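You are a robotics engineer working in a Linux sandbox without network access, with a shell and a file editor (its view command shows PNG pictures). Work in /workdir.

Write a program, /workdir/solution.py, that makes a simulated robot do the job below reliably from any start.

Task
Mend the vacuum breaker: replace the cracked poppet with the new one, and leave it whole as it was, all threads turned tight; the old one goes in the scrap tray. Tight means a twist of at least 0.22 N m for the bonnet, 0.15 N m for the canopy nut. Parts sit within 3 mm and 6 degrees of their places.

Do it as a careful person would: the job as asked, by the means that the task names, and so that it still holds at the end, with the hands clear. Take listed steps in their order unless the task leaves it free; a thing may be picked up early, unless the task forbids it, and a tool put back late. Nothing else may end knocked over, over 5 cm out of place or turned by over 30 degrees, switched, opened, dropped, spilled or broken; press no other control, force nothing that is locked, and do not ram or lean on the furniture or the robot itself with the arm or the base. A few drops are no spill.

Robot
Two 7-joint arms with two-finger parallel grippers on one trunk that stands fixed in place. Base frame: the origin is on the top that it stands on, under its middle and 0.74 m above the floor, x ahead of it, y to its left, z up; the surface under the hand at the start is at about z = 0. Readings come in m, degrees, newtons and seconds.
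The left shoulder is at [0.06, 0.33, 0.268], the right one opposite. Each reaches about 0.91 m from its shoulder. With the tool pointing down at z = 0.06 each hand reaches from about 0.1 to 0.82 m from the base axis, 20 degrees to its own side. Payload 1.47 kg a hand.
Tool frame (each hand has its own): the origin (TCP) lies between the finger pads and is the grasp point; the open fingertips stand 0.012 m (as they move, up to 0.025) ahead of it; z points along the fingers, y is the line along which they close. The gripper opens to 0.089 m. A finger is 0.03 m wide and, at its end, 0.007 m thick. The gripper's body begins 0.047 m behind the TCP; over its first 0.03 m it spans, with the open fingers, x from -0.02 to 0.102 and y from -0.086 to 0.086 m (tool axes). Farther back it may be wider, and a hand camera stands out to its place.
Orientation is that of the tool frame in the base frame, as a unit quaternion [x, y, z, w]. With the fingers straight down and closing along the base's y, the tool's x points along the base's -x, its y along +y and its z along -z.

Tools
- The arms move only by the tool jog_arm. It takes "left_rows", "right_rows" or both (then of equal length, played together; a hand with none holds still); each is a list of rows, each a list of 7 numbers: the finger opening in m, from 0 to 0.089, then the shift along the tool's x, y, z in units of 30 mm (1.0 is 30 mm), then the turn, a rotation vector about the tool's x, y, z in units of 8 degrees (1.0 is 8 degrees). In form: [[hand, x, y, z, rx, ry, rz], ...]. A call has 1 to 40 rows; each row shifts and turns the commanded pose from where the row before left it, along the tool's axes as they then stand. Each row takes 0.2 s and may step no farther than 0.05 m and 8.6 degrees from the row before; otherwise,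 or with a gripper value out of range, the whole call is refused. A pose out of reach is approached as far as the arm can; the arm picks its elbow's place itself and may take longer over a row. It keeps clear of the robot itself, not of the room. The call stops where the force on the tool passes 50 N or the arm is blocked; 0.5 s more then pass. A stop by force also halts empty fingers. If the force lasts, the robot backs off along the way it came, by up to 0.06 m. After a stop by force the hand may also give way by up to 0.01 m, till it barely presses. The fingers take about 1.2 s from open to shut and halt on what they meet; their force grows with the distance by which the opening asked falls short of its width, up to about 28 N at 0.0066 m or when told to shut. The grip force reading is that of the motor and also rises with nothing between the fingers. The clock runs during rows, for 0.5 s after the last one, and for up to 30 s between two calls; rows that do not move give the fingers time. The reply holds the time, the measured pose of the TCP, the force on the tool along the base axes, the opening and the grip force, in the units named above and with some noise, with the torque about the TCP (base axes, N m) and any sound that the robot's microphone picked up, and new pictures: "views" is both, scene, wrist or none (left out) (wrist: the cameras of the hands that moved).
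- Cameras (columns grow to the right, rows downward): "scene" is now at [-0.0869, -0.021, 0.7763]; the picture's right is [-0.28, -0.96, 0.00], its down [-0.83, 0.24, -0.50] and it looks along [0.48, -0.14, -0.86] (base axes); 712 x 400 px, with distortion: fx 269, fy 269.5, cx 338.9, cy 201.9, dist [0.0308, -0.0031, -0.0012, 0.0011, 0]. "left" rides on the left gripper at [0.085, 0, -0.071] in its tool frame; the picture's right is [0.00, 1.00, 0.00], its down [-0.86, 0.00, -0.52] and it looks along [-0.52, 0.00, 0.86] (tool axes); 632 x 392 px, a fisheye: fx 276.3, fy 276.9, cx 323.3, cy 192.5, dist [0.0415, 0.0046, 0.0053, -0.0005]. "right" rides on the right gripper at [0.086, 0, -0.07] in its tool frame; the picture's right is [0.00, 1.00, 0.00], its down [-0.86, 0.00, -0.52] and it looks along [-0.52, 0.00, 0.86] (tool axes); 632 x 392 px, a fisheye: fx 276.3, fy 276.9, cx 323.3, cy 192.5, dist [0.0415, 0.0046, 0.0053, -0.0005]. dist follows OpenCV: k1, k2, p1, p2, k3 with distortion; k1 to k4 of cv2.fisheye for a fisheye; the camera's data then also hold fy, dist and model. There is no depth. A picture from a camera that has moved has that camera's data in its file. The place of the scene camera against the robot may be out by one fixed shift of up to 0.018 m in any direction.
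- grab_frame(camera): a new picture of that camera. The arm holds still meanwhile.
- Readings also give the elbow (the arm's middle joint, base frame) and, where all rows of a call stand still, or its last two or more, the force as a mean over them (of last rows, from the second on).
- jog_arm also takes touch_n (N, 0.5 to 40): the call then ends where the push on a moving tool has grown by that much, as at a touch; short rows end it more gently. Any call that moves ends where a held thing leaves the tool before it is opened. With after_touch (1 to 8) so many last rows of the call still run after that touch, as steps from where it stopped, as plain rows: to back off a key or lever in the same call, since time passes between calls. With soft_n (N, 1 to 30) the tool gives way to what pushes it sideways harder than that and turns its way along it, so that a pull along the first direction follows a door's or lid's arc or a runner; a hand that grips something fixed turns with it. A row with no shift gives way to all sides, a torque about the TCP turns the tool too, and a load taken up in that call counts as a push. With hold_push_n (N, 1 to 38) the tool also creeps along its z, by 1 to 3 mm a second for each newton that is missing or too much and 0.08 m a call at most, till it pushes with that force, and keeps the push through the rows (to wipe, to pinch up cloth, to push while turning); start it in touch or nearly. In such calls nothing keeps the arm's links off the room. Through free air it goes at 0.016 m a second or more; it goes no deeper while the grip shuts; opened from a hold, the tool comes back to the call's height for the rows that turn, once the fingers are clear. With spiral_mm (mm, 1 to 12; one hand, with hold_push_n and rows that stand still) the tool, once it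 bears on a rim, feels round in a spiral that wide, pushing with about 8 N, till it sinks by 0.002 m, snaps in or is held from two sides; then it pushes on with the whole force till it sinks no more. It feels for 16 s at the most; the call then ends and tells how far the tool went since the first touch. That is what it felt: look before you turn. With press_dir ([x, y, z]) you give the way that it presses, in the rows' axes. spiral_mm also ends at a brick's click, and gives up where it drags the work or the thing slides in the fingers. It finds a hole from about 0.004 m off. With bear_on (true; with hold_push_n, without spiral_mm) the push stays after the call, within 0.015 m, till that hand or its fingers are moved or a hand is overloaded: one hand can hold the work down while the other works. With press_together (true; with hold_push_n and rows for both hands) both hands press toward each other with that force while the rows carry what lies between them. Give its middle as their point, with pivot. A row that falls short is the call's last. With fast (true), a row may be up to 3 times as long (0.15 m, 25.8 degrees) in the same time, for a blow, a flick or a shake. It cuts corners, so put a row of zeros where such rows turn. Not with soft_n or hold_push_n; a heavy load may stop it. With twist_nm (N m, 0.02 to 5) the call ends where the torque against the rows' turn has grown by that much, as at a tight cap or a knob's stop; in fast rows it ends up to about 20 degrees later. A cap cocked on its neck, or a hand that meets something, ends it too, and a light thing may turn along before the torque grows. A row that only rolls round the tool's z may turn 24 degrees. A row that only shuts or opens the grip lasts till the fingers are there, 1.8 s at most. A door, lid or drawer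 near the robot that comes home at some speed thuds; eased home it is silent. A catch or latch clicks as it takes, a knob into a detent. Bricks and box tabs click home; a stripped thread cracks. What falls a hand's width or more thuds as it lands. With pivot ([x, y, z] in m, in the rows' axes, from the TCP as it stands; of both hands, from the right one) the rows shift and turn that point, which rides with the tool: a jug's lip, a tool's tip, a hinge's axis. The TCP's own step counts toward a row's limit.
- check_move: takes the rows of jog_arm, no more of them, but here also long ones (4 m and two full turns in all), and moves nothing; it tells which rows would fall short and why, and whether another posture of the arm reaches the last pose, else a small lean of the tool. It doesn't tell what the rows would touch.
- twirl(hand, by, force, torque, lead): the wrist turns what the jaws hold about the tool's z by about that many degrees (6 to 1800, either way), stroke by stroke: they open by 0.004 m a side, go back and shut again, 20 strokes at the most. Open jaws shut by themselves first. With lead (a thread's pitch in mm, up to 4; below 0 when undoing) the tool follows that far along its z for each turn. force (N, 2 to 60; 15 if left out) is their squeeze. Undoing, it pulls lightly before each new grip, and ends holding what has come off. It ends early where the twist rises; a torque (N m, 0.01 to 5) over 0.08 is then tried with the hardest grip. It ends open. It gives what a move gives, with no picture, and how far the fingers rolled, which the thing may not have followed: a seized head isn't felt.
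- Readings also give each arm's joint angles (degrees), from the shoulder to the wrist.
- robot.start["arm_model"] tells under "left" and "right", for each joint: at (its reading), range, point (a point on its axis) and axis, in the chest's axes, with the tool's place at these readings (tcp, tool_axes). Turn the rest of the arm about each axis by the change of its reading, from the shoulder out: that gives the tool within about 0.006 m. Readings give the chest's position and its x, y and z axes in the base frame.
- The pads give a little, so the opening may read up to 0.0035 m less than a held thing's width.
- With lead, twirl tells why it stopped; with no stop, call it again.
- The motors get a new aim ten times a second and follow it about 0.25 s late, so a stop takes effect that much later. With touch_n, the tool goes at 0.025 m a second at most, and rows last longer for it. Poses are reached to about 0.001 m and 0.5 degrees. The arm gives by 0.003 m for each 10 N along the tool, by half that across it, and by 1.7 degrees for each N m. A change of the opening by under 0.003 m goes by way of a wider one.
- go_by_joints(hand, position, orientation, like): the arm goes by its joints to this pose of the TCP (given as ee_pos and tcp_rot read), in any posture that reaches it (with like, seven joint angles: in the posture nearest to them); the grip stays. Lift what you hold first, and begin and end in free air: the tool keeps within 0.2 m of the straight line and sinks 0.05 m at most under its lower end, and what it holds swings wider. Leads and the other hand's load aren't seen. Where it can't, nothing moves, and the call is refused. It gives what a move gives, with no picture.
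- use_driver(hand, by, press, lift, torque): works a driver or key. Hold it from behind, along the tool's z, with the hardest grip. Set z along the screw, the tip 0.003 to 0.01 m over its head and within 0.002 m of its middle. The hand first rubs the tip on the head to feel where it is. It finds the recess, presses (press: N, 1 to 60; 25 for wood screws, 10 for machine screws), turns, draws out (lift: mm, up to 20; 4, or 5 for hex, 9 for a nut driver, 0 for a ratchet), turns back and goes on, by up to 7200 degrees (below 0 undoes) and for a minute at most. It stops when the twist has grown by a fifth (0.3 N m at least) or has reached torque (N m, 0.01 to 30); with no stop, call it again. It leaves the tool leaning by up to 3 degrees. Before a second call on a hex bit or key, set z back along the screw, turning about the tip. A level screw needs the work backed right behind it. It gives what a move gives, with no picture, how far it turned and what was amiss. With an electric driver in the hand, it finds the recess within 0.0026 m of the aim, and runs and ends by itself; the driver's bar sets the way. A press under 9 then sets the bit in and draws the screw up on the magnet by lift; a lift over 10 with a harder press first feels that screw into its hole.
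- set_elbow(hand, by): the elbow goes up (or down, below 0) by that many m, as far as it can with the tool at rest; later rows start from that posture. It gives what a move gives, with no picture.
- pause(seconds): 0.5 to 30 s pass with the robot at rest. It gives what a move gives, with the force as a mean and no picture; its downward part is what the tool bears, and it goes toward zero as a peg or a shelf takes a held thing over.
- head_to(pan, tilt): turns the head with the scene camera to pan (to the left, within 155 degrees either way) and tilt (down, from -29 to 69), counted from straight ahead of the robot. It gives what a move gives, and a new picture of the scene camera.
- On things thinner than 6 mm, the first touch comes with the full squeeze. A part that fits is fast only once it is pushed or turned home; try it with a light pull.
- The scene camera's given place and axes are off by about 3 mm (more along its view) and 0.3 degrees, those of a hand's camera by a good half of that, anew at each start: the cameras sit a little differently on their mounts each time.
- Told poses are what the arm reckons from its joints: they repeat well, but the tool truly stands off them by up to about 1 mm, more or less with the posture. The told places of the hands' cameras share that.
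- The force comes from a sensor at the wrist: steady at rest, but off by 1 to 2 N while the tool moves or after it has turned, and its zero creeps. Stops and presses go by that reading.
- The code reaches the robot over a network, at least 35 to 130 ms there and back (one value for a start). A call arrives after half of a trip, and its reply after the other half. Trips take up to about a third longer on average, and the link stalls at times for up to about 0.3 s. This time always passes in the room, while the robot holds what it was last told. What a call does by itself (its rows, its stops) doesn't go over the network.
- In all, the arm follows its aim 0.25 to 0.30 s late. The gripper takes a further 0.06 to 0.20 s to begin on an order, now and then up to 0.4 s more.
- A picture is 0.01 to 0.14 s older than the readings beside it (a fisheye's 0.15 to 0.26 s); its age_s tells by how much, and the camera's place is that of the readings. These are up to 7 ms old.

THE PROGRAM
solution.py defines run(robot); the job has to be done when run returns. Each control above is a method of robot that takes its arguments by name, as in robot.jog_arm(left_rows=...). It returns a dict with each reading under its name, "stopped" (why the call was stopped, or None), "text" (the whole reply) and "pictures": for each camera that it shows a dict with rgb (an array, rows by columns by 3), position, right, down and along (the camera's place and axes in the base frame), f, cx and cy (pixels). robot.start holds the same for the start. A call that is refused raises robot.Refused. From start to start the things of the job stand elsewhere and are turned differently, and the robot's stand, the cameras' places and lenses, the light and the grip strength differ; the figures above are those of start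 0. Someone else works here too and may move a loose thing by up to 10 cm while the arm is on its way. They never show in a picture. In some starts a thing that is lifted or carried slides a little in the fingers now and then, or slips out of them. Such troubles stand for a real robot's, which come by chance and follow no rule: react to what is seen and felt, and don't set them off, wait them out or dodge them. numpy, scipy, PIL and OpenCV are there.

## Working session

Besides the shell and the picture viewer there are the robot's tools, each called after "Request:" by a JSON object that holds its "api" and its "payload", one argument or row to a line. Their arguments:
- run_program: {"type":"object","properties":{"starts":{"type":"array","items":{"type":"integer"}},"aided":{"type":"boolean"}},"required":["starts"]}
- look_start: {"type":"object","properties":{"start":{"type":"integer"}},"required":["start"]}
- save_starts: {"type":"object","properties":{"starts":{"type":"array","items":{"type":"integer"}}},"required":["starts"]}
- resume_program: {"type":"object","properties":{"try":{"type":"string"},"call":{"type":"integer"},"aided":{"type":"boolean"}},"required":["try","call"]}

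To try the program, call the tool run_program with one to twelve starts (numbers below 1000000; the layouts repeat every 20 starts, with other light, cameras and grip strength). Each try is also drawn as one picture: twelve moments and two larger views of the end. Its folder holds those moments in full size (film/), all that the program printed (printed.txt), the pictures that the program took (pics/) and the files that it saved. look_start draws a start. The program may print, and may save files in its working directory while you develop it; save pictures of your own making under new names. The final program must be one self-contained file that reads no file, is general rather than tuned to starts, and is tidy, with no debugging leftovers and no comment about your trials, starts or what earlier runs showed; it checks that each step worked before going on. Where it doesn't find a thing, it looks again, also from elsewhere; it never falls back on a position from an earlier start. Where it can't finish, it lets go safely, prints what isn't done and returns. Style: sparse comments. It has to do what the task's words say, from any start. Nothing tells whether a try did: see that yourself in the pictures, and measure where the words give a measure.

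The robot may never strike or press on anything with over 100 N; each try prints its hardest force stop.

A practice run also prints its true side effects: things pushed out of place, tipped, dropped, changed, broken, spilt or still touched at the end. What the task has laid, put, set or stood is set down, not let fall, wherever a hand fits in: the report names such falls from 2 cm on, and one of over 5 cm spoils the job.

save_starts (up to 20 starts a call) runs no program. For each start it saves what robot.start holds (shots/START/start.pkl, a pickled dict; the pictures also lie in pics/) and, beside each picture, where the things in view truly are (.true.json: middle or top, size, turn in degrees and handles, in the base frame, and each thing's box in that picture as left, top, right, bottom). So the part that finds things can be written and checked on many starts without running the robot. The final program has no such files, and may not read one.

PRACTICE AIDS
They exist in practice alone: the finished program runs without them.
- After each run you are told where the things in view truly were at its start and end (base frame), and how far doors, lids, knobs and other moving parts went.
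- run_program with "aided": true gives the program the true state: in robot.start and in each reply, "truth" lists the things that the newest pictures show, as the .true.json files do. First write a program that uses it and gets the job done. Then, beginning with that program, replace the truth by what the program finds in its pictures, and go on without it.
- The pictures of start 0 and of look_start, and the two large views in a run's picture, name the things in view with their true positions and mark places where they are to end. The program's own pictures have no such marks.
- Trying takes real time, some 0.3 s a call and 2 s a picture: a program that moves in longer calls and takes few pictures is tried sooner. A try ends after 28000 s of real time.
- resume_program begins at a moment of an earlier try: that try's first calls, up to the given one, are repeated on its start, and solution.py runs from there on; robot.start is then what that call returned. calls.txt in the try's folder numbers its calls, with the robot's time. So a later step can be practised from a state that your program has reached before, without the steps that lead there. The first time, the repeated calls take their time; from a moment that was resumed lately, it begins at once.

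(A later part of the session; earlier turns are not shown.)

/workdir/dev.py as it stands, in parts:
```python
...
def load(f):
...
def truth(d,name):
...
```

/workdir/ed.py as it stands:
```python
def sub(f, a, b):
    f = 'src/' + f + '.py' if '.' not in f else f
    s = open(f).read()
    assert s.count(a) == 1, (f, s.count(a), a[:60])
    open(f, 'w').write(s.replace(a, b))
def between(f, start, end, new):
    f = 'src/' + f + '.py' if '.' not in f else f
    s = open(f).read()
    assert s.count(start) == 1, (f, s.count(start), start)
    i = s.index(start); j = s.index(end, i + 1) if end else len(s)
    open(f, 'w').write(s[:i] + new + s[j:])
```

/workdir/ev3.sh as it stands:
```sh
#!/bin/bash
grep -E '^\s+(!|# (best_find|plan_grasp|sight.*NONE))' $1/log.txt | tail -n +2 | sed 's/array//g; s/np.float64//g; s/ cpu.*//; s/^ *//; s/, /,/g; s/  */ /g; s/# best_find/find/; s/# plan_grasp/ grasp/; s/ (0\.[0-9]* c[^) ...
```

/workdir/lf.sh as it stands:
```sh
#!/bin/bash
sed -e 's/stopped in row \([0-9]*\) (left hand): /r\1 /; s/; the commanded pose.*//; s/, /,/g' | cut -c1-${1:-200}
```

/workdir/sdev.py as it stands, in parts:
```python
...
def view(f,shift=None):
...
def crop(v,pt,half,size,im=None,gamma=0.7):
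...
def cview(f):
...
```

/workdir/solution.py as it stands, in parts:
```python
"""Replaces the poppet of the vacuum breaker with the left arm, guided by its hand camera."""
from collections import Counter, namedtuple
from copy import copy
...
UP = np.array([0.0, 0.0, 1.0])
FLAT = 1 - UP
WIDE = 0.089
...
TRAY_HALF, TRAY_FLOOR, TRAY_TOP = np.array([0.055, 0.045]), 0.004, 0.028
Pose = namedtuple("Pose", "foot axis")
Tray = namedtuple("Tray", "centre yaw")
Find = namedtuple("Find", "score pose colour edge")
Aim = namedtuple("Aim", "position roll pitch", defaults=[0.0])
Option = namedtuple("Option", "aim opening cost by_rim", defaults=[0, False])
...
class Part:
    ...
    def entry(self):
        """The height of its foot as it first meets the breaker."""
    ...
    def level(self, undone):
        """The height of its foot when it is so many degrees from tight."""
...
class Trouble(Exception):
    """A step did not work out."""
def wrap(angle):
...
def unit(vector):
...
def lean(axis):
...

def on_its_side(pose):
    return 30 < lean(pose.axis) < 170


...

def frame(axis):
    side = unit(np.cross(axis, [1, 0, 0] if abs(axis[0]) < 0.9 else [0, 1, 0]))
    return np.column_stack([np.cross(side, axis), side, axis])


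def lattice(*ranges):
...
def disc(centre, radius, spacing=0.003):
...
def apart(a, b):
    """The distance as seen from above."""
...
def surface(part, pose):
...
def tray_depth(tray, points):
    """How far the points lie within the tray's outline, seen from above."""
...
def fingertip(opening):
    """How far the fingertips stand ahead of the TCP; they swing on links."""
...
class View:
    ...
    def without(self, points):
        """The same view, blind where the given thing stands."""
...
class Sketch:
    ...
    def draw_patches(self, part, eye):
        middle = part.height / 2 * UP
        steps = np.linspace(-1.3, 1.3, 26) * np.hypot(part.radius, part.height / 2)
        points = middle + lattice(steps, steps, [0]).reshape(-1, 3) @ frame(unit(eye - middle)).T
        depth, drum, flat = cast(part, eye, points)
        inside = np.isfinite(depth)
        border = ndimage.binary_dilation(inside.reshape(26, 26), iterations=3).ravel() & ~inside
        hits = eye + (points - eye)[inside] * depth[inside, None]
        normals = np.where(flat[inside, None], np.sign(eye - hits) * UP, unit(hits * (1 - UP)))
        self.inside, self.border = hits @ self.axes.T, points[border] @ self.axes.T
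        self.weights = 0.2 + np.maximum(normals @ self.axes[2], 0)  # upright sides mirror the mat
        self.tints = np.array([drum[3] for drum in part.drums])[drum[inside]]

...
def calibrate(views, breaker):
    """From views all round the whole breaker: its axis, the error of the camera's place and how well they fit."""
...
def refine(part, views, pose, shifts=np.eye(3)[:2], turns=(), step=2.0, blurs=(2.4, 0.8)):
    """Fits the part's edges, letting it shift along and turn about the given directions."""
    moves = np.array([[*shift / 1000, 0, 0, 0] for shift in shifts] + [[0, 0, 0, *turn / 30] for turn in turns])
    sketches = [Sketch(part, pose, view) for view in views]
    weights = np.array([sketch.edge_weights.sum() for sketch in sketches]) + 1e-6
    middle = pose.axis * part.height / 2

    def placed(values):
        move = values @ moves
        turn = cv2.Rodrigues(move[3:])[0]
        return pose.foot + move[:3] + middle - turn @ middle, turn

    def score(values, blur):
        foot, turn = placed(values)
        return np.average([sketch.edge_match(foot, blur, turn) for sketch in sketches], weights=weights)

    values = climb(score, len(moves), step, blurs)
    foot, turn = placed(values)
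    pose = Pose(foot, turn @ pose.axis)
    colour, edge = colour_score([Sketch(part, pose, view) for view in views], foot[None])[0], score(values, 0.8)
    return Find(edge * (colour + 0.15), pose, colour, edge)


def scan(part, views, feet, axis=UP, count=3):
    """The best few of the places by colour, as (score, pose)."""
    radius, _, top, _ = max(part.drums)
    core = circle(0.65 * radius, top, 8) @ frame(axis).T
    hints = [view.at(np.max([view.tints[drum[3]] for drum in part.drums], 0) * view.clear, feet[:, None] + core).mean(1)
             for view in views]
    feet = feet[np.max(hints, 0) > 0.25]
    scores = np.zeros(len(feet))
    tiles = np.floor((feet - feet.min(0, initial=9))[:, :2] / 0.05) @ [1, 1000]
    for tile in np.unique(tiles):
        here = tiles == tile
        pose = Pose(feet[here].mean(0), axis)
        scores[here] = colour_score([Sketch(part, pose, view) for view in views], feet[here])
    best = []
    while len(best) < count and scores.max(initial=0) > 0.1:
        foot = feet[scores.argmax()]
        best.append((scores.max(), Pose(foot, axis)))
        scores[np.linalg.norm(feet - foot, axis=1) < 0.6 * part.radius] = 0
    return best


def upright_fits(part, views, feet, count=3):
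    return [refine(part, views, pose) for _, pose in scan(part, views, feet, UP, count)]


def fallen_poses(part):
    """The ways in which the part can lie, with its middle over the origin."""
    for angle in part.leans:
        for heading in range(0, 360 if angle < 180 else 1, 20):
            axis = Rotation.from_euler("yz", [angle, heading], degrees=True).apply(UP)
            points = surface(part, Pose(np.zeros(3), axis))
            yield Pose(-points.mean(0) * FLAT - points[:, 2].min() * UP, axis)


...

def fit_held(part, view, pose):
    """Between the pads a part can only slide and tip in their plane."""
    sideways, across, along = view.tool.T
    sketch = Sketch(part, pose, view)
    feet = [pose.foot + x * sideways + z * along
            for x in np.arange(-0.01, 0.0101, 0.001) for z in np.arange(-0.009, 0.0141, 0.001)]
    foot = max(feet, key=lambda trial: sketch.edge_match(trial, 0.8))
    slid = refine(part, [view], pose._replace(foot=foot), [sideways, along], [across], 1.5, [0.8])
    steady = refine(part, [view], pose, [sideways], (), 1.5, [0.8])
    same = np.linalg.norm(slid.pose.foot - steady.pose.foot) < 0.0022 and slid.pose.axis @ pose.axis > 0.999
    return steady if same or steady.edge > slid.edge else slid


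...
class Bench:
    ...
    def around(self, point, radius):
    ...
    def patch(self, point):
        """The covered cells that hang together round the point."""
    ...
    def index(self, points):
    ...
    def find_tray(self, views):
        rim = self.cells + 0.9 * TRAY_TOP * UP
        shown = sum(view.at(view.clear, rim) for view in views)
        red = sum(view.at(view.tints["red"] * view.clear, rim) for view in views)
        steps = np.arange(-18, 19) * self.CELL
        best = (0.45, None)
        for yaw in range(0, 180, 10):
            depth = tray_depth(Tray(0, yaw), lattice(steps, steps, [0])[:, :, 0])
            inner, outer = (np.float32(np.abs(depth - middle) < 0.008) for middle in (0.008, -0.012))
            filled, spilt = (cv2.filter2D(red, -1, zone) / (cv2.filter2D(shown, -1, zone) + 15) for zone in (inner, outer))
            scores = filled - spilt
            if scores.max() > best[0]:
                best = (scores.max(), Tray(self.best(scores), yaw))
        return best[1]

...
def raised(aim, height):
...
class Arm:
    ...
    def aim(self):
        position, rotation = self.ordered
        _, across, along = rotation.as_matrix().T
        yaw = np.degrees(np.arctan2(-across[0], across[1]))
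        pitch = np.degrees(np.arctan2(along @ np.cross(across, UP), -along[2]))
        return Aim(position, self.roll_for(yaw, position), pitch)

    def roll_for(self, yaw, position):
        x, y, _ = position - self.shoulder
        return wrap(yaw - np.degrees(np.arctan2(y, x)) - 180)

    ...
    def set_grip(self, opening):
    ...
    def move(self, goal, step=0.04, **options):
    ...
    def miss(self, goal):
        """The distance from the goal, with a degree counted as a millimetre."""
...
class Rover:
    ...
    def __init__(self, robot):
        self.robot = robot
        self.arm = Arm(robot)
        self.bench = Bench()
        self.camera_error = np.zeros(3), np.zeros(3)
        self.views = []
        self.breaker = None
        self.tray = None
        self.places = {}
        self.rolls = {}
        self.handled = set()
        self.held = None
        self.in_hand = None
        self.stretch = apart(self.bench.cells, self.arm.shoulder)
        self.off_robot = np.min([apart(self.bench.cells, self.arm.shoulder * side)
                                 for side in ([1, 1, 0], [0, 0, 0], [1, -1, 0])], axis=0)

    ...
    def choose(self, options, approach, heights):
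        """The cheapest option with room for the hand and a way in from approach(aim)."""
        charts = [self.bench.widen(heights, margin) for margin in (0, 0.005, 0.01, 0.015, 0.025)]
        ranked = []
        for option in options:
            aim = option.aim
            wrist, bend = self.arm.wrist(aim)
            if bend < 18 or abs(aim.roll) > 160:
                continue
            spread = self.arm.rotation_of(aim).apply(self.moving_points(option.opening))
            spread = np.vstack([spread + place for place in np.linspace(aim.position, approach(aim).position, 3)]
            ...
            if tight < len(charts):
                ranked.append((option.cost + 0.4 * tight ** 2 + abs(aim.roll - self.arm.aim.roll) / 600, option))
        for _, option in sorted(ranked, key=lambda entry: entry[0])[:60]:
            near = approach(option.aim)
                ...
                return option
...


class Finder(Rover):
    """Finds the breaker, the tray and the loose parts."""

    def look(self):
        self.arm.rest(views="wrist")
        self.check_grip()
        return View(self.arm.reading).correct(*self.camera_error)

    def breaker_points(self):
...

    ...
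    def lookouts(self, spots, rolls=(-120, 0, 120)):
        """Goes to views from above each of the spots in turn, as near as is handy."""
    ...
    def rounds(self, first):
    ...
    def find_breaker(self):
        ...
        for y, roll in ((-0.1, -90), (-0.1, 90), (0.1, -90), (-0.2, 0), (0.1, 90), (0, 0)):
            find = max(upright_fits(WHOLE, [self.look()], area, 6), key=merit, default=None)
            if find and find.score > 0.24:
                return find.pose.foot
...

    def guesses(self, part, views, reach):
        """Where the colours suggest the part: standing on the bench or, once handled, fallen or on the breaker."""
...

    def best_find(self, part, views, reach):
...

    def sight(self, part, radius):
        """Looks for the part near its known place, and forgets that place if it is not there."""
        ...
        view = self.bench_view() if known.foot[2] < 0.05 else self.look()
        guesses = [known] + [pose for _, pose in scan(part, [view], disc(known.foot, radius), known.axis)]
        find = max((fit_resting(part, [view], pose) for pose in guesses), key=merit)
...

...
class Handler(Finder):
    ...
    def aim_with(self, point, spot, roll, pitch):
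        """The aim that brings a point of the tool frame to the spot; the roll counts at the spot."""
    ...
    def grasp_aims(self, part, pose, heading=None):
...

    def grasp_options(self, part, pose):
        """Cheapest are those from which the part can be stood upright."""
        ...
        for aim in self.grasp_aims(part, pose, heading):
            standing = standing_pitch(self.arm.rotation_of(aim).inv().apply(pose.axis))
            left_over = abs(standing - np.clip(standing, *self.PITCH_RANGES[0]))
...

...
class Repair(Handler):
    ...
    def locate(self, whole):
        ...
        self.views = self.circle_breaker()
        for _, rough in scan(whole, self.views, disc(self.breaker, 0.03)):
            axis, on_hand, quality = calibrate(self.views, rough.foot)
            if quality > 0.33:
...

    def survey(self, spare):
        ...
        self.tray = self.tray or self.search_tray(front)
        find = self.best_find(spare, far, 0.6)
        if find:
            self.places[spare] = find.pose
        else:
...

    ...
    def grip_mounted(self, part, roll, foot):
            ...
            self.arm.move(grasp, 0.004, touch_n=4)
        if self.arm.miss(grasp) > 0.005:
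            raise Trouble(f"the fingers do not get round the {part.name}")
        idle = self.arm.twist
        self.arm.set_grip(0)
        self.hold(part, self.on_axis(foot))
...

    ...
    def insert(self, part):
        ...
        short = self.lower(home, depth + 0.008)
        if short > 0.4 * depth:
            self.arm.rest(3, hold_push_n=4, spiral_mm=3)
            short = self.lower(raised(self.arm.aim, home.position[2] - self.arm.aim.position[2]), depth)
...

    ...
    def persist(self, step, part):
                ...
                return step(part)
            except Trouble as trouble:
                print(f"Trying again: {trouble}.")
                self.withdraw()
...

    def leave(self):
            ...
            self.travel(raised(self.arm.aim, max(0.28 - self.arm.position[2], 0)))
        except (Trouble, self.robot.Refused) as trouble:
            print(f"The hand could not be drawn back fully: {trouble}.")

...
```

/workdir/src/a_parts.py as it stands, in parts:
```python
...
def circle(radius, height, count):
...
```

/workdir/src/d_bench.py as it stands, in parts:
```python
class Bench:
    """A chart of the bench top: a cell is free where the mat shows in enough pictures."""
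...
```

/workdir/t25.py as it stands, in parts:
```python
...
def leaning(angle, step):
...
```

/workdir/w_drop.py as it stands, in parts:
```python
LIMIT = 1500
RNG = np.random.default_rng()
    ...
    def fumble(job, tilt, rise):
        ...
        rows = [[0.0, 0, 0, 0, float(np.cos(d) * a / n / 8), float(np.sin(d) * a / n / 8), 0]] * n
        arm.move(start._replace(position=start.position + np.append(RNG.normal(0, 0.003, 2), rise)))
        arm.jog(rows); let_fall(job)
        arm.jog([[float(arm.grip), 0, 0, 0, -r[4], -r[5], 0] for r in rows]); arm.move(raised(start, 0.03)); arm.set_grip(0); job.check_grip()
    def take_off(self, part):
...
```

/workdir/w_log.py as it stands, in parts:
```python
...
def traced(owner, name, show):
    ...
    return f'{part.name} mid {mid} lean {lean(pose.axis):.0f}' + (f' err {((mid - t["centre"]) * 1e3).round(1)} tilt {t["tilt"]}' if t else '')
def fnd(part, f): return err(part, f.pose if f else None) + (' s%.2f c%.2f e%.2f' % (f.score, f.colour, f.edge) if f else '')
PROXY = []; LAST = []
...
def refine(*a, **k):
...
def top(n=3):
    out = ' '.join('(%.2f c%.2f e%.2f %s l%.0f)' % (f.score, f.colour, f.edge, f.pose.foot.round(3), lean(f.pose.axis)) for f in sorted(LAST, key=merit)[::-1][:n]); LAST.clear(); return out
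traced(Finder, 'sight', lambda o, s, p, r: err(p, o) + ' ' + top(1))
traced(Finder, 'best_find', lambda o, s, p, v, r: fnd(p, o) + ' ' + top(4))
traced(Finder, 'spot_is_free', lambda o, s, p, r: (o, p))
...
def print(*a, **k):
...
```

```bash
cd /workdir && python3 - <<'E'
from ed import *
between('c_fit','def fallen_poses(part):','def fit_held(','''def leaning(angle, step=360):
    """Axes that lean by the angle, all round."""
    headings = range(0, 360, step if angle < 180 else 360)
    return [Rotation.from_euler("yz", [angle, heading], degrees=True).apply(UP) for heading in headings]


def fallen_poses(part):
    """The ways in which the part can lie, with its middle over the origin."""
    for angle in part.leans:
        for axis in leaning(angle, 20):
            points = surface(part, Pose(np.zeros(3), axis))
            yield Pose(-points.mean(0) * FLAT - points[:, 2].min() * UP, axis)


def fit_resting(part, views, pose):
    return refine(part, views, pose, turns=[UP] if 10 < lean(pose.axis) < 170 else [])


def fit_freely(part, views, pose):
    for step in (4, 2):
        find = refine(part, views, pose, np.eye(3), frame(pose.axis).T[:2], step)
        pose = find.pose
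    return find._replace(score=0.8 * find.score)


def fit_propped(part, views, pose):
    """Lets the part rise and lean, as where it lies on something."""
    find = fit_freely(part, views, pose)
    rise = surface(part, find.pose)[:, 2].min() - surface(part, pose)[:, 2].min()
    plain = rise < 0.004 and abs(lean(find.pose.axis) - lean(pose.axis)) < 7
    return find._replace(score=0) if plain or rise < -0.004 else find


def perched_fits(part, views, breaker):
    """The part back in its place on the breaker, or hanging askew on top of it."""
    seated = fit_resting(part, views, Pose(breaker + part.level(part.thread) * UP, UP))
    heights = np.arange(part.seat - 0.01, part.entry + 0.01, 0.005) + part.height / 2
    middles = np.vstack([disc(breaker + height * UP, 0.028, 0.004) for height in heights])
    guesses = [guess for axis in leaning(0) + leaning(20, 60) + leaning(45, 40)
               for guess in scan(part, views, middles - axis * part.height / 2, axis, 1)]
    finds = [fit_freely(part, views, guess.pose) for guess in ranked(guesses)[:5]]
    return finds + [seated._replace(score=1.2 * seated.score * (apart(seated.pose.foot, breaker) < 0.003))]


''')
sub('c_fit','''    """The best few of the places by colour, as (score, pose)."""''','''    """The best few of the places by colour."""''')
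sub('c_fit','best.append((scores.max(), Pose(foot, axis)))','best.append(Find(scores.max(), Pose(foot, axis)))')
sub('c_fit','[refine(part, views, pose) for _, pose in scan(part, views, feet, UP, count)]','[refine(part, views, guess.pose) for guess in scan(part, views, feet, UP, count)]')
sub('c_fit','return Find(edge * (colour + 0.15), pose, colour, edge)','return Find(edge * (colour + 0.15), pose, edge)')
sub('a_parts','Find = namedtuple("Find", "score pose colour edge")','Find = namedtuple("Find", "score pose edge", defaults=[None, 0.0])')
sub('a_parts','''def frame(axis):''','''def ranked(finds):
    return sorted(finds, key=merit, reverse=True)


def middle(part, pose):
    return pose.foot + pose.axis * part.height / 2


def frame(axis):''')
between('f_hand','    def guesses(self, part, views, reach):','    def sight(','''    def bench_fits(self, part, views, reach):
        """The part standing on the bench or, once handled, lying on it; less likely where something else is."""
        views = [view.without(self.breaker_points()) for view in views]
        area = self.bench.around(self.arm.position, reach) & (self.stretch < 0.86) & (self.bench.heights <= 0.1)
        spots = self.bench.cells[area & ~self.bench.around(self.breaker, 0.035)]
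        spots[tray_depth(self.tray, spots) > 0, 2] = TRAY_FLOOR
        taken = (self.heights(part) > 0.005) & ~self.bench.patch(self.breaker)

        def weighed(find):
            overlap = taken[self.bench.index(surface(part, find.pose)[::7])].mean()
            return find._replace(score=find.score * (1 - 0.9 * overlap))

        guesses = scan(part, views, spots, UP, 10)
        for foot, axis in fallen_poses(part) if part in self.handled else ():
            guesses += scan(part, views, spots + foot, axis, 6)
        finds, kinds = [], Counter()
        for guess in ranked(map(weighed, guesses)):
            kind = round(guess.pose.foot[2], 3)
            kinds[kind] += 1
            if kinds[kind] <= 8:
                finds.append(weighed(fit_resting(part, views, guess.pose)))
        if part in self.handled:
            finds += [weighed(fit_propped(part, views, find.pose)) for find in ranked(finds)[:3]]
        return finds

    def doubted(self, part, find):
        """What was found at the same place before, and led to another search, counts for less."""
        again = any(apart(middle(part, find.pose), spot) < 0.008 for spot in self.found[part])
        return find._replace(score=find.score * (0.75 if again else 1))

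    def search(self, part, near):
        """Looks from one place after another; a weak find is only taken when there is no better one."""
        self.arm.set_grip(WIDE)
        best = Find(0.2)
        for spot in self.rounds(near):
            views = [self.look() for _ in self.lookouts([spot])]
            if len(views) > 1:
                finds = self.bench_fits(part, views, 0.25)
                if part in self.handled and apart(self.arm.position, self.breaker) < 0.1:
                    finds += perched_fits(part, views, self.breaker)
                best = max([best] + [self.doubted(part, find) for find in finds], key=merit)
            if best.score > self.SURE:
                break
        if best.pose is None:
            raise Trouble(f"the {part.name} was not found")
        self.places[part] = best.pose
        self.found[part].append(middle(part, best.pose))

''')
sub('f_hand','[pose for _, pose in scan(part, [view], disc(known.foot, radius), known.axis)]','[guess.pose for guess in scan(part, [view], disc(known.foot, radius), known.axis)]')
sub('f_hand','''    """Finds the breaker, the tray and the loose parts."""

''','''    """Finds the breaker, the tray and the loose parts."""

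    SURE = 0.3

''')
sub('f_hand','''        self.rolls = {}
''','''        self.found = defaultdict(list)
        self.rolls = {}
''')
sub('a_parts','from collections import Counter, namedtuple','from collections import Counter, defaultdict, namedtuple')
sub('f_hand','''        ranked = []
''','''        roomy = []
''')
sub('f_hand','''                ranked.append((option.cost + 0.4 * tight ** 2 + abs(aim.roll - self.arm.aim.roll) / 600, option))
        for _, option in sorted(ranked, key=lambda entry: entry[0])[:60]:''','''                cost = option.cost + 0.4 * tight ** 2 + abs(aim.roll - self.arm.aim.roll) / 600
                roomy.append(option._replace(cost=cost))
        for option in sorted(roomy, key=lambda entry: entry.cost)[:60]:''')
sub('g_job','''        for _, rough in scan(whole, self.views, disc(self.breaker, 0.03)):
            axis, on_hand, quality = calibrate(self.views, rough.foot)''','''        for guess in scan(whole, self.views, disc(self.breaker, 0.03)):
            axis, on_hand, quality = calibrate(self.views, guess.pose.foot)''')
sub('g_job','''        find = self.best_find(spare, far, 0.6)
        if find:
''','''        find = max(self.bench_fits(spare, far, 0.6), key=merit, default=Find(0))
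        if find.score > self.SURE:
''')
sub('f_hand','''area, 6), key=merit, default=None)
            if find and find.score > 0.24:''','''area, 6), key=merit, default=Find(0))
            if find.score > 0.24:''')
sub('g_job','''        if self.arm.miss(grasp) > 0.005:
            raise Trouble(f"the fingers''','''        if self.arm.miss(grasp) > 0.005:
            if part in self.handled:
                self.places.pop(part)
            raise Trouble(f"the fingers''')
sub('g_job','''        if short > 0.4 * depth:
            raise''','''        if short > max(0.4 * depth, 0.004):
            raise''')
sub('g_job','''            except Trouble as trouble:
                print(f"Trying''','''            except (Trouble, self.robot.Refused) as trouble:
                print(f"Trying''')
between('f_hand','    def grasp_options(self, part, pose):','            standing = ','''    def lengthwise_aims(self, part, pose):
        spot, pad = pose.foot + part.hold * pose.axis, fingertip(part.width) * UP
        return [self.aim_with(pad, spot, self.arm.roll_for(bearing(pose.axis) + half, spot), sign * lean(pose.axis))
                for half, sign in ((0, -1), (180, 1))]

    def grasp_options(self, part, pose):
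        """Cheapest are those from which the part can be stood upright."""
        if 5 < lean(pose.axis) < 70:
            yield from (Option(aim, part.width + 0.014, -2) for aim in self.lengthwise_aims(part, pose))
        heading = bearing(pose.axis) if on_its_side(pose) else None
        for aim in self.grasp_aims(part, pose, heading):
''')
sub('a_parts','def on_its_side(pose):','''def bearing(vector):
    return np.degrees(np.arctan2(vector[1], vector[0]))


def on_its_side(pose):''')
sub('e_arm','''        x, y, _ = position - self.shoulder
        return wrap(yaw - np.degrees(np.arctan2(y, x)) - 180)''','''        return wrap(yaw - bearing(position - self.shoulder) - 180)''')
sub('e_arm','''        yaw = np.degrees(np.arctan2(-across[0], across[1]))
''','')
sub('e_arm','self.roll_for(yaw, position), pitch)','self.roll_for(bearing(across) - 90, position), pitch)')
sub('c_fit','''        middle = part.height / 2 * UP
        steps = np.linspace(-1.3, 1.3, 26) * np.hypot(part.radius, part.height / 2)
        points = middle + lattice(steps, steps, [0]).reshape(-1, 3) @ frame(unit(eye - middle)).T''','''        centre = part.height / 2 * UP
        steps = np.linspace(-1.3, 1.3, 26) * np.hypot(part.radius, part.height / 2)
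        points = centre + lattice(steps, steps, [0]).reshape(-1, 3) @ frame(unit(eye - centre)).T''')
sub('c_fit','''    middle = pose.axis * part.height / 2

''','''
''')
sub('c_fit','return pose.foot + move[:3] + middle - turn @ middle, turn','return middle(part, pose) + move[:3] - turn @ pose.axis * part.height / 2, turn')
sub('d_bench','np.abs(depth - middle) < 0.008) for middle in','np.abs(depth - inset) < 0.008) for inset in')
# wrapper
sub('w_log.py',"' s%.2f c%.2f e%.2f' % (f.score, f.colour, f.edge)","' s%.2f c%.2f e%.2f' % (f.score, 0, f.edge)")
sub('w_log.py',"(f.score, f.colour, f.edge, f.pose","(f.score, f.score / (f.edge + 1e-9) - 0.15, f.edge, f.pose")
sub('w_log.py',"traced(Finder, 'best_find', lambda o, s, p, v, r: fnd(p, o) + ' ' + top(4))","traced(Finder, 'bench_fits', lambda o, s, p, v, r: fnd(p, max(o, key=merit, default=None)) + ' ' + top(1))\ntraced(None, 'perched_fits', lambda o, p, v, r: fnd(p, max(o, key=merit, default=None)) + ' ' + top(0))")
sub('w_drop.py','arm.move(raised(start, 0.03))','arm.move(raised(start, 0.06), 0.01)')
sub('w_drop.py','RNG.normal(0, 0.003, 2)','RNG.normal(0, 0.002, 2)')
E
sed -i 's/# (best_find|/# (bench_fits|perched_fits|/; s/s\/# best_find\/find\//s\/# bench_fits\/find\/; s\/# perched_fits\/top\//' ev3.sh
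(cat src/*.py w_log.py; echo "MODE='b'; P_TOP=0.8; P_BENCH=0.3"; sed 's/^LIMIT = 1500/LIMIT = 2200/' w_drop.py) > solution.py; python3 -c "import ast;ast.parse(open('solution.py').read())"; grep -n 'middle\b' src/*.py | head -20
```

```text
src/a_parts.py:123:def middle(part, pose):
src/c_fit.py:129:        return middle(part, pose) + move[:3] - turn @ pose.axis * part.height / 2, turn
src/c_fit.py:174:    """The ways in which the part can lie, with its middle over the origin."""
src/f_hand.py:189:        again = any(apart(middle(part, find.pose), spot) < 0.008 for spot in self.found[part])
src/f_hand.py:208:        self.found[part].append(middle(part, best.pose))
```

Request:
{"api": "run_program", "payload": {
  "starts": [24,26,27,28,29,31],
  "aided": true
}}

```text
start 24: the program ran to its end; ended at 257 s after 133 calls; force stops 0; side effects: none; picture: runs/022_start24/film.png
truly, at the start (base frame, m): new poppet middle [0.438, -0.078, 0.029], turned -21.0 degrees; canopy middle [0.37, -0.073, 0.14], turned -90.0 degrees; canopy nut middle [0.37, -0.073, 0.167], turned -90.0 degrees; scrap top [0.216, -0.042, 0.004], turned 151.0 degrees; faucet handle middle [0.375, 0.092, 0.017], turned -90.0 degrees; leaflet middle [0.591, -0.263, 0.133], turned -87.0 degrees; blue cartridge middle [0.295, 0.092, 0.025], turned -90.0 degrees; red button middle [0.375, 0.167, 0.008], turned -90.0 degrees; bonnet nut middle [0.295, 0.167, 0.011], turned -90.0 degrees; spout cap middle [0.45, 0.162, 0.01], turned -90.0 degrees; handle flange middle [0.215, 0.092, 0.019], turned -90.0 degrees; scrap tray middle [0.216, -0.042, 0.014], turned 151.0 degrees
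truly, at the end (base frame, m): new poppet middle [0.438, -0.078, 0.029], turned -21.0 degrees; canopy middle [0.37, -0.073, 0.14], turned -90.0 degrees; bonnet middle [0.37, -0.073, 0.139], turned -90.0 degrees; canopy nut middle [0.319, 0.108, 0.008], turned 20.0 degrees; scrap top [0.216, -0.042, 0.004], turned 151.0 degrees; faucet handle middle [0.375, 0.092, 0.017], turned -90.0 degrees; scrap tray middle [0.216, -0.042, 0.014], turned 151.0 degrees; blue cartridge middle [0.294, 0.092, 0.025], turned -89.0 degrees; handle flange middle [0.215, 0.092, 0.019], turned -90.0 degrees; leaflet middle [0.591, -0.263, 0.133], turned -87.0 degrees; red button middle [0.375, 0.167, 0.008], turned -90.0 degrees; bonnet nut middle [0.295, 0.167, 0.011], turned -90.0 degrees; spout cap middle [0.45, 0.162, 0.01], turned -90.0 degrees; seat seal middle [0.215, 0.167, 0.005], turned -90.0 degrees
Trying again: the canopy nut is not in the fingers.
Trying again: the hand cannot get at the canopy nut.
Trying again: the hand cannot get at the canopy nut.
Trying again: the hand cannot get at the canopy nut.
Stopped: the hand cannot get at the canopy nut. Not done: take off the canopy nut; take off the canopy; take off the bonnet; scrap the cracked poppet; fit the new poppet; fit the bonnet; fit the canopy; fit the canopy nut; check on the cracked poppet

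start 26: the program ran to its end; ended at 595 s after 288 calls; force stops 0; side effects: none; picture: runs/022_start26/film.png
truly, at the start (base frame, m): new poppet middle [0.198, -0.185, 0.029], turned -113.0 degrees; canopy middle [0.37, -0.073, 0.14], turned -90.0 degrees; bonnet middle [0.37, -0.073, 0.139], turned -90.0 degrees; canopy nut middle [0.37, -0.073, 0.167], turned -90.0 degrees; scrap top [0.242, -0.029, 0.004], turned -81.0 degrees; leaflet middle [0.577, -0.251, 0.133], turned -88.0 degrees; faucet handle middle [0.375, 0.092, 0.017], turned -90.0 degrees; spout cap middle [0.45, 0.162, 0.01], turned -90.0 degrees; red button middle [0.375, 0.167, 0.008], turned -90.0 degrees; blue cartridge middle [0.295, 0.092, 0.025], turned -90.0 degrees; bonnet nut middle [0.295, 0.167, 0.011], turned -90.0 degrees
truly, at the end (base frame, m): new poppet middle [0.198, -0.185, 0.029], turned -113.0 degrees; canopy middle [0.37, -0.073, 0.14], turned -90.0 degrees; bonnet middle [0.37, -0.073, 0.139], turned -90.0 degrees; canopy nut middle [0.339, -0.466, 0.008], turned 103.0 degrees; scrap top [0.242, -0.029, 0.004], turned -81.0 degrees; faucet handle middle [0.375, 0.092, 0.017], turned -90.0 degrees; red button middle [0.375, 0.167, 0.008], turned -90.0 degrees; blue cartridge middle [0.295, 0.092, 0.025], turned -90.0 degrees; bonnet nut middle [0.295, 0.167, 0.011], turned -90.0 degrees; spout cap middle [0.45, 0.162, 0.01], turned -90.0 degrees; handle flange middle [0.215, 0.092, 0.019], turned -90.0 degrees; seat seal middle [0.215, 0.167, 0.005], turned -90.0 degrees; scrap tray middle [0.242, -0.029, 0.014], turned -81.0 degrees; swivel spout middle [0.235, 0.34, 0.053], turned 0.0 degrees; leaflet middle [0.591, 0.367, 0.133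], turned -90.0 degrees; spout rest middle [0.235, 0.377, 0.025], turned -90.0 degrees
Trying again: the canopy nut is not in the fingers.
Trying again: the hand cannot get at the canopy nut.
Trying again: the hand cannot get at the canopy nut.
Trying again: the hand cannot get at the canopy nut.
Stopped: the hand cannot get at the canopy nut. Not done: take off the canopy nut; take off the canopy; take off the bonnet; scrap the cracked poppet; fit the new poppet; fit the bonnet; fit the canopy; fit the canopy nut; check on the cracked poppet

start 27: the program ran to its end; ended at 879 s after 422 calls; force stops 0; side effects: none; picture: runs/022_start27/film.png
truly, at the start (base frame, m): new poppet middle [0.245, -0.295, 0.029], turned -170.0 degrees; canopy middle [0.42, -0.173, 0.14], turned -90.0 degrees; canopy nut middle [0.42, -0.173, 0.167], turned -90.0 degrees; scrap top [0.28, -0.123, 0.004], turned -90.0 degrees; faucet handle middle [0.425, -0.008, 0.017], turned -90.0 degrees; blue cartridge middle [0.345, -0.008, 0.025], turned -90.0 degrees; handle flange middle [0.265, -0.008, 0.019], turned -90.0 degrees; bonnet nut middle [0.345, 0.067, 0.011], turned -90.0 degrees; red button middle [0.425, 0.067, 0.008], turned -90.0 degrees; scrap tray middle [0.28, -0.123, 0.014], turned -90.0 degrees; spout cap middle [0.5, 0.062, 0.01], turned -90.0 degrees; seat seal middle [0.265, 0.067, 0.005], turned -90.0 degrees; swivel spout middle [0.285, 0.24, 0.053], turned 0.0 degrees; leaflet middle [0.638, -0.274, 0.133], turned -92.0 degrees
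truly, at the end (base frame, m): canopy middle [0.421, -0.173, 0.14], turned -93.0 degrees; bonnet middle [0.42, -0.173, 0.139], turned -121.0 degrees; canopy nut middle [0.332, -0.229, 0.008], turned -155.0 degrees; cracked poppet middle [0.285, -0.126, 0.033], turned -97.0 degrees; scrap top [0.28, -0.123, 0.004], turned -90.0 degrees; scrap tray middle [0.28, -0.123, 0.014], turned -90.0 degrees; blue cartridge middle [0.345, -0.008, 0.025], turned -90.0 degrees; handle flange middle [0.265, -0.008, 0.019], turned -90.0 degrees; faucet handle middle [0.425, -0.008, 0.017], turned -90.0 degrees; leaflet middle [0.638, -0.274, 0.133], turned -92.0 degrees; bonnet nut middle [0.345, 0.067, 0.011], turned -90.0 degrees; seat seal middle [0.265, 0.067, 0.005], turned -90.0 degrees; red button middle [0.425, 0.067, 0.008], turned -90.0 degrees; spout cap middle [0.5, 0.062, 0.01], turned -90.0 degrees
Trying again: the canopy is not in the fingers.
Trying again: the bonnet is not in the fingers.
Trying again: the cracked poppet is not in the fingers.
Trying again: the new poppet is not in the fingers.
Trying again: the canopy nut is not in the fingers.
Trying again: the canopy nut does not go in.
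Trying again: the canopy nut does not go in.
Trying again: the canopy nut does not go in.
Stopped: the canopy nut does not go in. Not done: fit the canopy nut; check on the cracked poppet

start 28: the program ran to its end; ended at 1235 s after 631 calls; force stops 0; side effects: none; picture: runs/022_start28/film.png
truly, at the start (base frame, m): new poppet middle [0.17, -0.28, 0.029], turned -40.0 degrees; canopy middle [0.37, -0.173, 0.14], turned -90.0 degrees; canopy nut middle [0.37, -0.173, 0.167], turned -90.0 degrees; scrap top [0.23, -0.123, 0.004], turned -90.0 degrees; faucet handle middle [0.375, -0.008, 0.017], turned -90.0 degrees; blue cartridge middle [0.295, -0.008, 0.025], turned -90.0 degrees; handle flange middle [0.215, -0.008, 0.019], turned -90.0 degrees; bonnet nut middle [0.295, 0.067, 0.011], turned -90.0 degrees; red button middle [0.375, 0.067, 0.008], turned -90.0 degrees; scrap tray middle [0.23, -0.123, 0.014], turned -90.0 degrees; leaflet middle [0.59, -0.26, 0.133], turned -87.0 degrees; seat seal middle [0.215, 0.067, 0.005], turned -90.0 degrees; spout cap middle [0.45, 0.062, 0.01], turned -90.0 degrees
truly, at the end (base frame, m): new poppet middle [0.17, -0.28, 0.029], turned -40.0 degrees; canopy middle [0.351, -0.187, 0.145], turned -178.0 degrees; bonnet middle [0.37, -0.173, 0.141], turned -175.0 degrees; canopy nut middle [0.274, -0.23, 0.008], turned 49.0 degrees; scrap top [0.23, -0.123, 0.004], turned -90.0 degrees; leaflet middle [0.59, -0.26, 0.133], turned -87.0 degrees; faucet handle middle [0.375, -0.008, 0.017], turned -90.0 degrees; scrap tray middle [0.23, -0.123, 0.014], turned -90.0 degrees; blue cartridge middle [0.295, -0.008, 0.025], turned -90.0 degrees; handle flange middle [0.215, -0.008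, 0.019], turned -90.0 degrees; red button middle [0.375, 0.067, 0.008], turned -90.0 degrees; spout cap middle [0.45, 0.062, 0.01], turned -90.0 degrees; bonnet nut middle [0.295, 0.067, 0.011], turned -90.0 degrees; seat seal middle [0.215, 0.067, 0.005], turned -90.0 degrees
Trying again: the canopy nut is not in the fingers.
Trying again: the canopy is not in the fingers.
Trying again: the canopy could not be picked up.
Trying again: the canopy could not be picked up.
Trying again: the canopy could not be picked up.
Stopped: the canopy could not be picked up. Not done: take off the canopy; take off the bonnet; scrap the cracked poppet; fit the new poppet; fit the bonnet; fit the canopy; fit the canopy nut; check on the cracked poppet

start 29: the program ran to its end; ended at 1080 s after 531 calls; force stops 0; side effects: none; picture: runs/022_start29/film.png
truly, at the start (base frame, m): new poppet middle [0.377, 0.017, 0.029], turned 30.0 degrees; canopy middle [0.37, -0.073, 0.14], turned -90.0 degrees; canopy nut middle [0.37, -0.073, 0.167], turned -90.0 degrees; scrap top [0.262, -0.021, 0.004], turned -125.0 degrees; faucet handle middle [0.375, 0.092, 0.017], turned -90.0 degrees; red button middle [0.375, 0.167, 0.008], turned -90.0 degrees; blue cartridge middle [0.295, 0.092, 0.025], turned -90.0 degrees; bonnet nut middle [0.295, 0.167, 0.011], turned -90.0 degrees; spout cap middle [0.45, 0.162, 0.01], turned -90.0 degrees; handle flange middle [0.215, 0.092, 0.019], turned -90.0 degrees; leaflet middle [0.569, -0.261, 0.133], turned -88.0 degrees; seat seal middle [0.215, 0.167, 0.005], turned -90.0 degrees; scrap tray middle [0.262, -0.021, 0.014], turned -125.0 degrees; swivel spout middle [0.235, 0.34, 0.053], turned 0.0 degrees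; leaflet middle [0.591, 0.367, 0.133], turned -90.0 degrees; spout rest middle [0.235, 0.377, 0.025], turned -90.0 degrees
truly, at the end (base frame, m): canopy middle [0.37, -0.073, 0.14], turned -168.0 degrees; bonnet middle [0.37, -0.073, 0.139], turned -10.0 degrees; canopy nut middle [0.286, -0.144, 0.008], turned -125.0 degrees; cracked poppet middle [0.265, -0.02, 0.033], turned -150.0 degrees; scrap top [0.262, -0.021, 0.004], turned -125.0 degrees; scrap tray middle [0.262, -0.021, 0.014], turned -125.0 degrees; blue cartridge middle [0.295, 0.092, 0.025], turned -90.0 degrees; leaflet middle [0.569, -0.261, 0.133], turned -88.0 degrees; handle flange middle [0.215, 0.092, 0.019], turned -90.0 degrees; faucet handle middle [0.375, 0.092, 0.017], turned -90.0 degrees; bonnet nut middle [0.295, 0.167, 0.011], turned -90.0 degrees; red button middle [0.375, 0.167, 0.008], turned -90.0 degrees; seat seal middle [0.215, 0.167, 0.005], turned -90.0 degrees; spout cap middle [0.45, 0.162, 0.01], turned -90.0 degrees
Trying again: the canopy nut is not in the fingers.
Trying again: the canopy is not in the fingers.
Trying again: the cracked poppet is not in the fingers.
Trying again: the bonnet is not in the fingers.
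Trying again: the arm fell short.
Trying again: the canopy nut is not in the fingers.
Trying again: the canopy nut does not go in.
Trying again: the canopy nut does not go in.
Trying again: the canopy nut does not go in.
Stopped: the canopy nut does not go in. Not done: fit the canopy nut; check on the cracked poppet

start 31: the program ran to its end; ended at 269 s after 133 calls; force stops 0; side effects: none; picture: runs/022_start31/film.png
truly, at the start (base frame, m): new poppet middle [0.287, -0.21, 0.029], turned -85.0 degrees; canopy middle [0.37, -0.073, 0.14], turned -90.0 degrees; bonnet middle [0.37, -0.073, 0.139], turned -90.0 degrees; canopy nut middle [0.37, -0.073, 0.167], turned -90.0 degrees; scrap top [0.191, -0.06, 0.004], turned 125.0 degrees; faucet handle middle [0.375, 0.092, 0.017], turned -90.0 degrees; blue cartridge middle [0.295, 0.092, 0.025], turned -90.0 degrees; red button middle [0.375, 0.167, 0.008], turned -90.0 degrees; spout cap middle [0.45, 0.162, 0.01], turned -90.0 degrees; bonnet nut middle [0.295, 0.167, 0.011], turned -90.0 degrees; handle flange middle [0.215, 0.092, 0.019], turned -90.0 degrees; seat seal middle [0.215, 0.167, 0.005], turned -90.0 degrees; leaflet middle [0.563, -0.179, 0.133], turned -100.0 degrees; scrap tray middle [0.191, -0.06, 0.014], turned 125.0 degrees; swivel spout middle [0.235, 0.34, 0.053], turned 0.0 degrees; leaflet middle [0.591, 0.367, 0.133], turned -90.0 degrees
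truly, at the end (base frame, m): new poppet middle [0.287, -0.21, 0.029], turned -85.0 degrees; canopy middle [0.37, -0.073, 0.14], turned -90.0 degrees; bonnet middle [0.37, -0.073, 0.139], turned -90.0 degrees; canopy nut middle [0.451, -0.151, 0.008], turned 62.0 degrees; scrap top [0.191, -0.06, 0.004], turned 125.0 degrees; leaflet middle [0.563, -0.179, 0.133], turned -100.0 degrees; faucet handle middle [0.375, 0.092, 0.017], turned -90.0 degrees; blue cartridge middle [0.295, 0.092, 0.025], turned -90.0 degrees; scrap tray middle [0.191, -0.06, 0.014], turned 125.0 degrees; handle flange middle [0.215, 0.092, 0.019], turned -90.0 degrees; red button middle [0.375, 0.167, 0.008], turned -90.0 degrees; spout cap middle [0.45, 0.162, 0.01], turned -90.0 degrees; bonnet nut middle [0.295, 0.167, 0.011], turned -90.0 degrees; seat seal middle [0.215, 0.167, 0.005], turned -90.0 degrees
Trying again: the canopy nut is not in the fingers.
Trying again: the hand cannot get at the canopy nut.
Trying again: the hand cannot get at the canopy nut.
Trying again: the hand cannot get at the canopy nut.
Stopped: the hand cannot get at the canopy nut. Not done: take off the canopy nut; take off the canopy; take off the bonnet; scrap the cracked poppet; fit the new poppet; fit the bonnet; fit the canopy; fit the canopy nut; check on the cracked poppet
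```

```bash
cd /workdir; for s in 24 31; do echo == $s; ./ev3.sh runs/022_start$s 100| head -7; done; for s in 27; do echo == $s; ./ev3.sh runs/022_start$s 100| head -40; done; echo == 28; ./ev3.sh runs/022_start28 110 | head -22; grep -B14 -m1 'does not go in' runs/022_start27/log.txt | sed 's/ q7 [-0-9.]*//; s/ Tz [-0-9.]*//' | ./lf.sh 170 | grep -v 'look.rest'
```

```text
== 24
! DROPPED nut [0.319,0.108,0.008] 180
! the nut is not in the fingers.
find nut mid [0.318 0.105 0.007] lean 0 err [-0.6 -2.4 -0.5] tilt 180 s0.47 c0.00 e0.50
top nut mid [ 0.368 -0.077 0.155] lean 19 err [ 49.6 -185.1 147.3] tilt 180 s0.09 c0.00 e0.35
! the hand cannot get at the nut.
find nut mid [0.318 0.105 0.007] lean 0 err [-0.5 -2.7 -0.5] tilt 180 s0.46 c0.00 e0.49
top nut mid [ 0.373 -0.075 0.156] lean 61 err [ 54.9 -183.1 148.1] tilt 180 s0.07 c0.00 e0.23
== 31
! DROPPED nut [0.451,-0.151,0.008] 180
! the nut is not in the fingers.
find nut mid [ 0.450 -0.151 0.007] lean 0 err [-0.5 0. -0.5] tilt 180 s0.51 c0.00 e0.60
top nut mid [ 0.344 -0.089 0.162] lean 48 err [-106.3 61.5 154.7] tilt 180 s0.08 c0.00 e0.26
! the hand cannot get at the nut.
find nut mid [ 0.450 -0.150 0.007] lean 0 err [-0.5 0.4 -0.5] tilt 180 s0.55 c0.00 e0.65
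top nut mid [ 0.358 -0.092 0.175] lean 56 err [-92.7 59. 167.4] tilt 180 s0.08 c0.00 e0.30
== 27
! DROPPED canopy [0.42,-0.172,0.14] 0
! the canopy is not in the fingers.
find canopy mid [ 0.424 -0.240 0.023] lean 149 err [ 4.9 -68.3 -116.9] tilt 0 s0.15 c0.00 e0.24
top canopy mid [ 0.419 -0.172 0.14 ] lean 0 err [-0.4 -0.2 -0. ] tilt 0 s0.56 c0.00 e0.49
! DROPPED bonnet [0.42,-0.173,0.139] 0
! the bonnet is not in the fingers.
find bonnet mid [ 0.266 -0.110 0.026] lean 125 err [-153.7 62.1 -118.2] tilt 0 s0.18 c0.00 e0.46
top bonnet mid [ 0.419 -0.173 0.145 ] lean 0 err [-0.2 -0. 0. ] tilt 0 s0.61 c0.00 e0.57
! DROPPED old [0.42,-0.174,0.104] 0
! the old is not in the fingers.
find old mid [ 0.441 -0.222 0.029 ] lean 0 err [ 21.9 -48.1 -75. ] tilt 0 s0.11 c0.00 e0.23
top old mid [ 0.419 -0.174 0.104 ] lean 0 err [-0.5 -0. 0. ] tilt 0 s0.39 c0.00 e0.54
 grasp [ 0.246,-0.294, 0.065 ],0,0,0.034,0.0
! DROPPED new [0.247,-0.294,0.029] 0
! the new is not in the fingers.
find new mid [ 0.246 -0.294 0.029 ] lean 0 err [-0.1 -0. 0. ] tilt 0 s0.52 c0.00 e0.48
 grasp [ 0.246,-0.294 , 0.065 ],-120,0,0.034,0.0
 grasp [ 0.379,-0.064, 0.037],-60,0,0.075,3.8
 grasp [ 0.159,-0.155, 0.050],0,0,0.046,0.2
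 grasp [ 0.324,-0.230, 0.027],-105,0,0.049,2.4
! DROPPED nut [0.325,-0.26,0.008] 180
! the nut is not in the fingers.
find nut mid [ 0.325 -0.260 0.007] lean 0 err [ 0.1 -0.6 -0.5] tilt 180 s0.68 c0.00 e0.69
 grasp [ 0.325,-0.260, 0.027],-90,0,0.049,0.8
! the nut does not go in.
! the nut does not go in.
! the nut does not go in.
! Stopped: the nut does not go in. Not done: fit the canopy nut; check on the old
== 28
! DROPPED nut [0.37,-0.173,0.174] 0
! the nut is not in the fingers.
find nut mid [ 0.386 -0.227 0.014] lean 90 err [ 16.3 -54.7 -159.3] tilt 0 s0.26 c0.00 e0.39
top nut mid [ 0.370 -0.173 0.174 ] lean 0 err [ 0.5 -0.6 0. ] tilt 0 s0.71 c0.00 e0.64
! DROPPED canopy [0.356,-0.181,0.159] 49
! the canopy is not in the fingers.
find canopy mid [ 0.383 -0.239 0.019 ] lean 180 err [ 27.4 -58.9 -140. ] tilt 49 s0.13 c0.00 e0.22
top canopy mid [ 0.357 -0.181 0.158] lean 48 err [ 1.1 -0.2 -0.2] tilt 49 s0.41 c0.00 e0.52
 grasp [ 0.349,-0.185, 0.181],89,0,0.046,2.5
 grasp [ 0.349,-0.186, 0.181],-91,0,0.046,2.7
 grasp [ 0.349,-0.185, 0.181],-92,0,0.046,7.6
 grasp [ 0.349,-0.185, 0.181],90,0,0.046,6.7
# sight canopy NONE truth [0.35,-0.185,0.145],54 0.19 c0.60 e0.25 [ 0.366 -0.172 0.146] l48
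 grasp [ 0.349,-0.186, 0.181],89,0,0.046,10.4
# sight canopy NONE truth [0.35,-0.186,0.145],54 0.20 c0.67 e0.25 [ 0.364 -0.176 0.146] l48
 grasp [ 0.350,-0.188, 0.181],-92,0,0.046,11.9
# sight canopy NONE truth [0.35,-0.186,0.145],54 0.11 c0.54 e0.16 [ 0.368 -0.173 0.146] l48
find canopy mid [ 0.377 -0.241 0.023] lean 149 err [ 27.8 -55.2 -121.8] tilt 54 s0.13 c0.00 e0.20
top canopy mid [ 0.351 -0.186 0.145] lean 52 err [ 1. -0.4 0.7] tilt 54 s0.43 c0.00 e0.54
 grasp [ 0.376,-0.173, 0.188 ],-6,0,0.044,14.8,True
find canopy mid [ 0.377 -0.243 0.023] lean 149 err [ 27. -57.3 -121.8] tilt 54 s0.13 c0.00 e0.21
top canopy mid [ 0.350 -0.186 0.146] lean 53 err [ 0.8 -0.6 1.1] tilt 54 s0.39 c0.00 e0.50
   # sight canopy nut mid [ 0.325  -0.2604  0.0075] lean 0 err [ 0.  -0.4 -0.5] tilt 180 (0.28 c0.63 e0.36 [ 0.325 -0.26   0.   ] l0) cpu 0.2
373 759.8 nut pick.seize.seize.set_grip.rest [0.3231,-0.2609,0.0286] F [-0.17,-0.08,0.16] o 0.0292   
374 761.6 nut pick.seize.seize.move [0.323,-0.2605,0.1112] F [-0.2,0.1,-0.6] o 0.0292  nut:[0.325,-0.26,0.09],-142,180  
375 765.7 nut insert.travel [0.4218,-0.1751,0.2212] F [-0.11,-0.34,-0.36] o 0.0292  nut:[0.421,-0.174,0.2],-41,180  
   # fit_held canopy nut mid [ 0.4257 -0.1805  0.2084] lean 1 err [ 4.7 -6.5  8.4] tilt 180 s0.30 c0.00 e0.56 moved [ 5.1 -7.   8.4] cpu 0.1
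377 767.5 nut insert.move [0.4157,-0.1678,0.202] F [-0.4,-0.5,-0.8] o 0.0292  nut:[0.415,-0.166,0.181],-41,179  
378 768.9 nut insert.lower [0.4159,-0.1681,0.2018] F [-0.1,0.0,0.3] o 0.0292  nut:[0.415,-0.167,0.181],-41,179 STOP r4 the force on the tool changed by as much as was ask
379 769.7 nut insert.lower.rest [0.4159,-0.1681,0.2018] F [-0.04,-0.02,0.36] o 0.0292   
   # lower 15.1 cpu 0.0
380 786.9 nut insert.rest [0.4127,-0.1682,0.2016] F [-0.04,0.1,3.45] o 0.0292  nut:[0.412,-0.167,0.181],-41,179  ['the left tool went since the first touch: [-0.0033,-0.0
381 787.8 nut insert.lower [0.4126,-0.1681,0.2016] F [0.1,0.1,1.4] o 0.0292  STOP r2 the force on the tool changed by as much as was asked
382 788.7 nut insert.lower.rest [0.4126,-0.1681,0.2016] F [-0.02,0.14,0.93] o 0.0292   
   # lower 14.9 cpu 0.0
   ! Trying again: the canopy nut does not go in.
```

```bash
cd /workdir && cat > t24.py <<'E'
from sdev import *
ims=[]
for d,tag in (('022_start24','nut'),('022_start31','nut'),('022_start27','nut'),('020_start23','nut')):
    row=[]
    for f in sorted(glob.glob(f'runs/{d}/v*_{tag}_*search*.png'))[:3]:
        v=cview(f); t=truth(v.d,'canopy nut'); c=np.array(t['centre']) if t else c
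        row.append((v,c))
    c=row[-1][1]; print(d,c); row=[crop(v,c,0.035,170)[0] for v,_ in row]
    b=Bench(); h=np.load(f'runs/{d}/heights.npy'); i,j=b.index(c); im=np.uint8(255-np.clip(h[i-21:i+21,j-21:j+21]*1200,0,255))[::-1,::-1]
    im=cv2.resize(np.dstack([im]*3),(170,170),interpolation=0); cv2.circle(im,(83,83),12,(255,0,0),1); row.append(im)
    ims.append(np.hstack(row))
Image.fromarray(np.vstack([np.hstack(ims[:2]),np.hstack(ims[2:])])).save('m.png')
E
python3 t24.py
```

```text
022_start24 [0.319 0.108 0.008]
022_start31 [ 0.451 -0.151  0.008]
022_start27 [ 0.325 -0.26   0.008]
020_start23 [ 0.282 -0.132  0.008]Traceback (most recent call last):
  File "/workdir/t24.py", line 12, in <module>
    Image.fromarray(np.vstack([np.hstack(ims[:2]),np.hstack(ims[2:])])).save('m.png')
                    ~~~~~~~~~^^^^^^^^^^^^^^^^^^^^^^^^^^^^^^^^^^^^^^^^^
    return _nx.concatenate(arrs, 0, dtype=dtype, casting=casting)
           ~~~~~~~~~~~~~~~^^^^^^^^^^^^^^^^^^^^^^^^^^^^^^^^^^^^^^^
ValueError: all the input array dimensions except for the concatenation axis must match exactly, but along dimension 1, the array at index 0 has size 1360 and the array at index 1 has size 1190
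```

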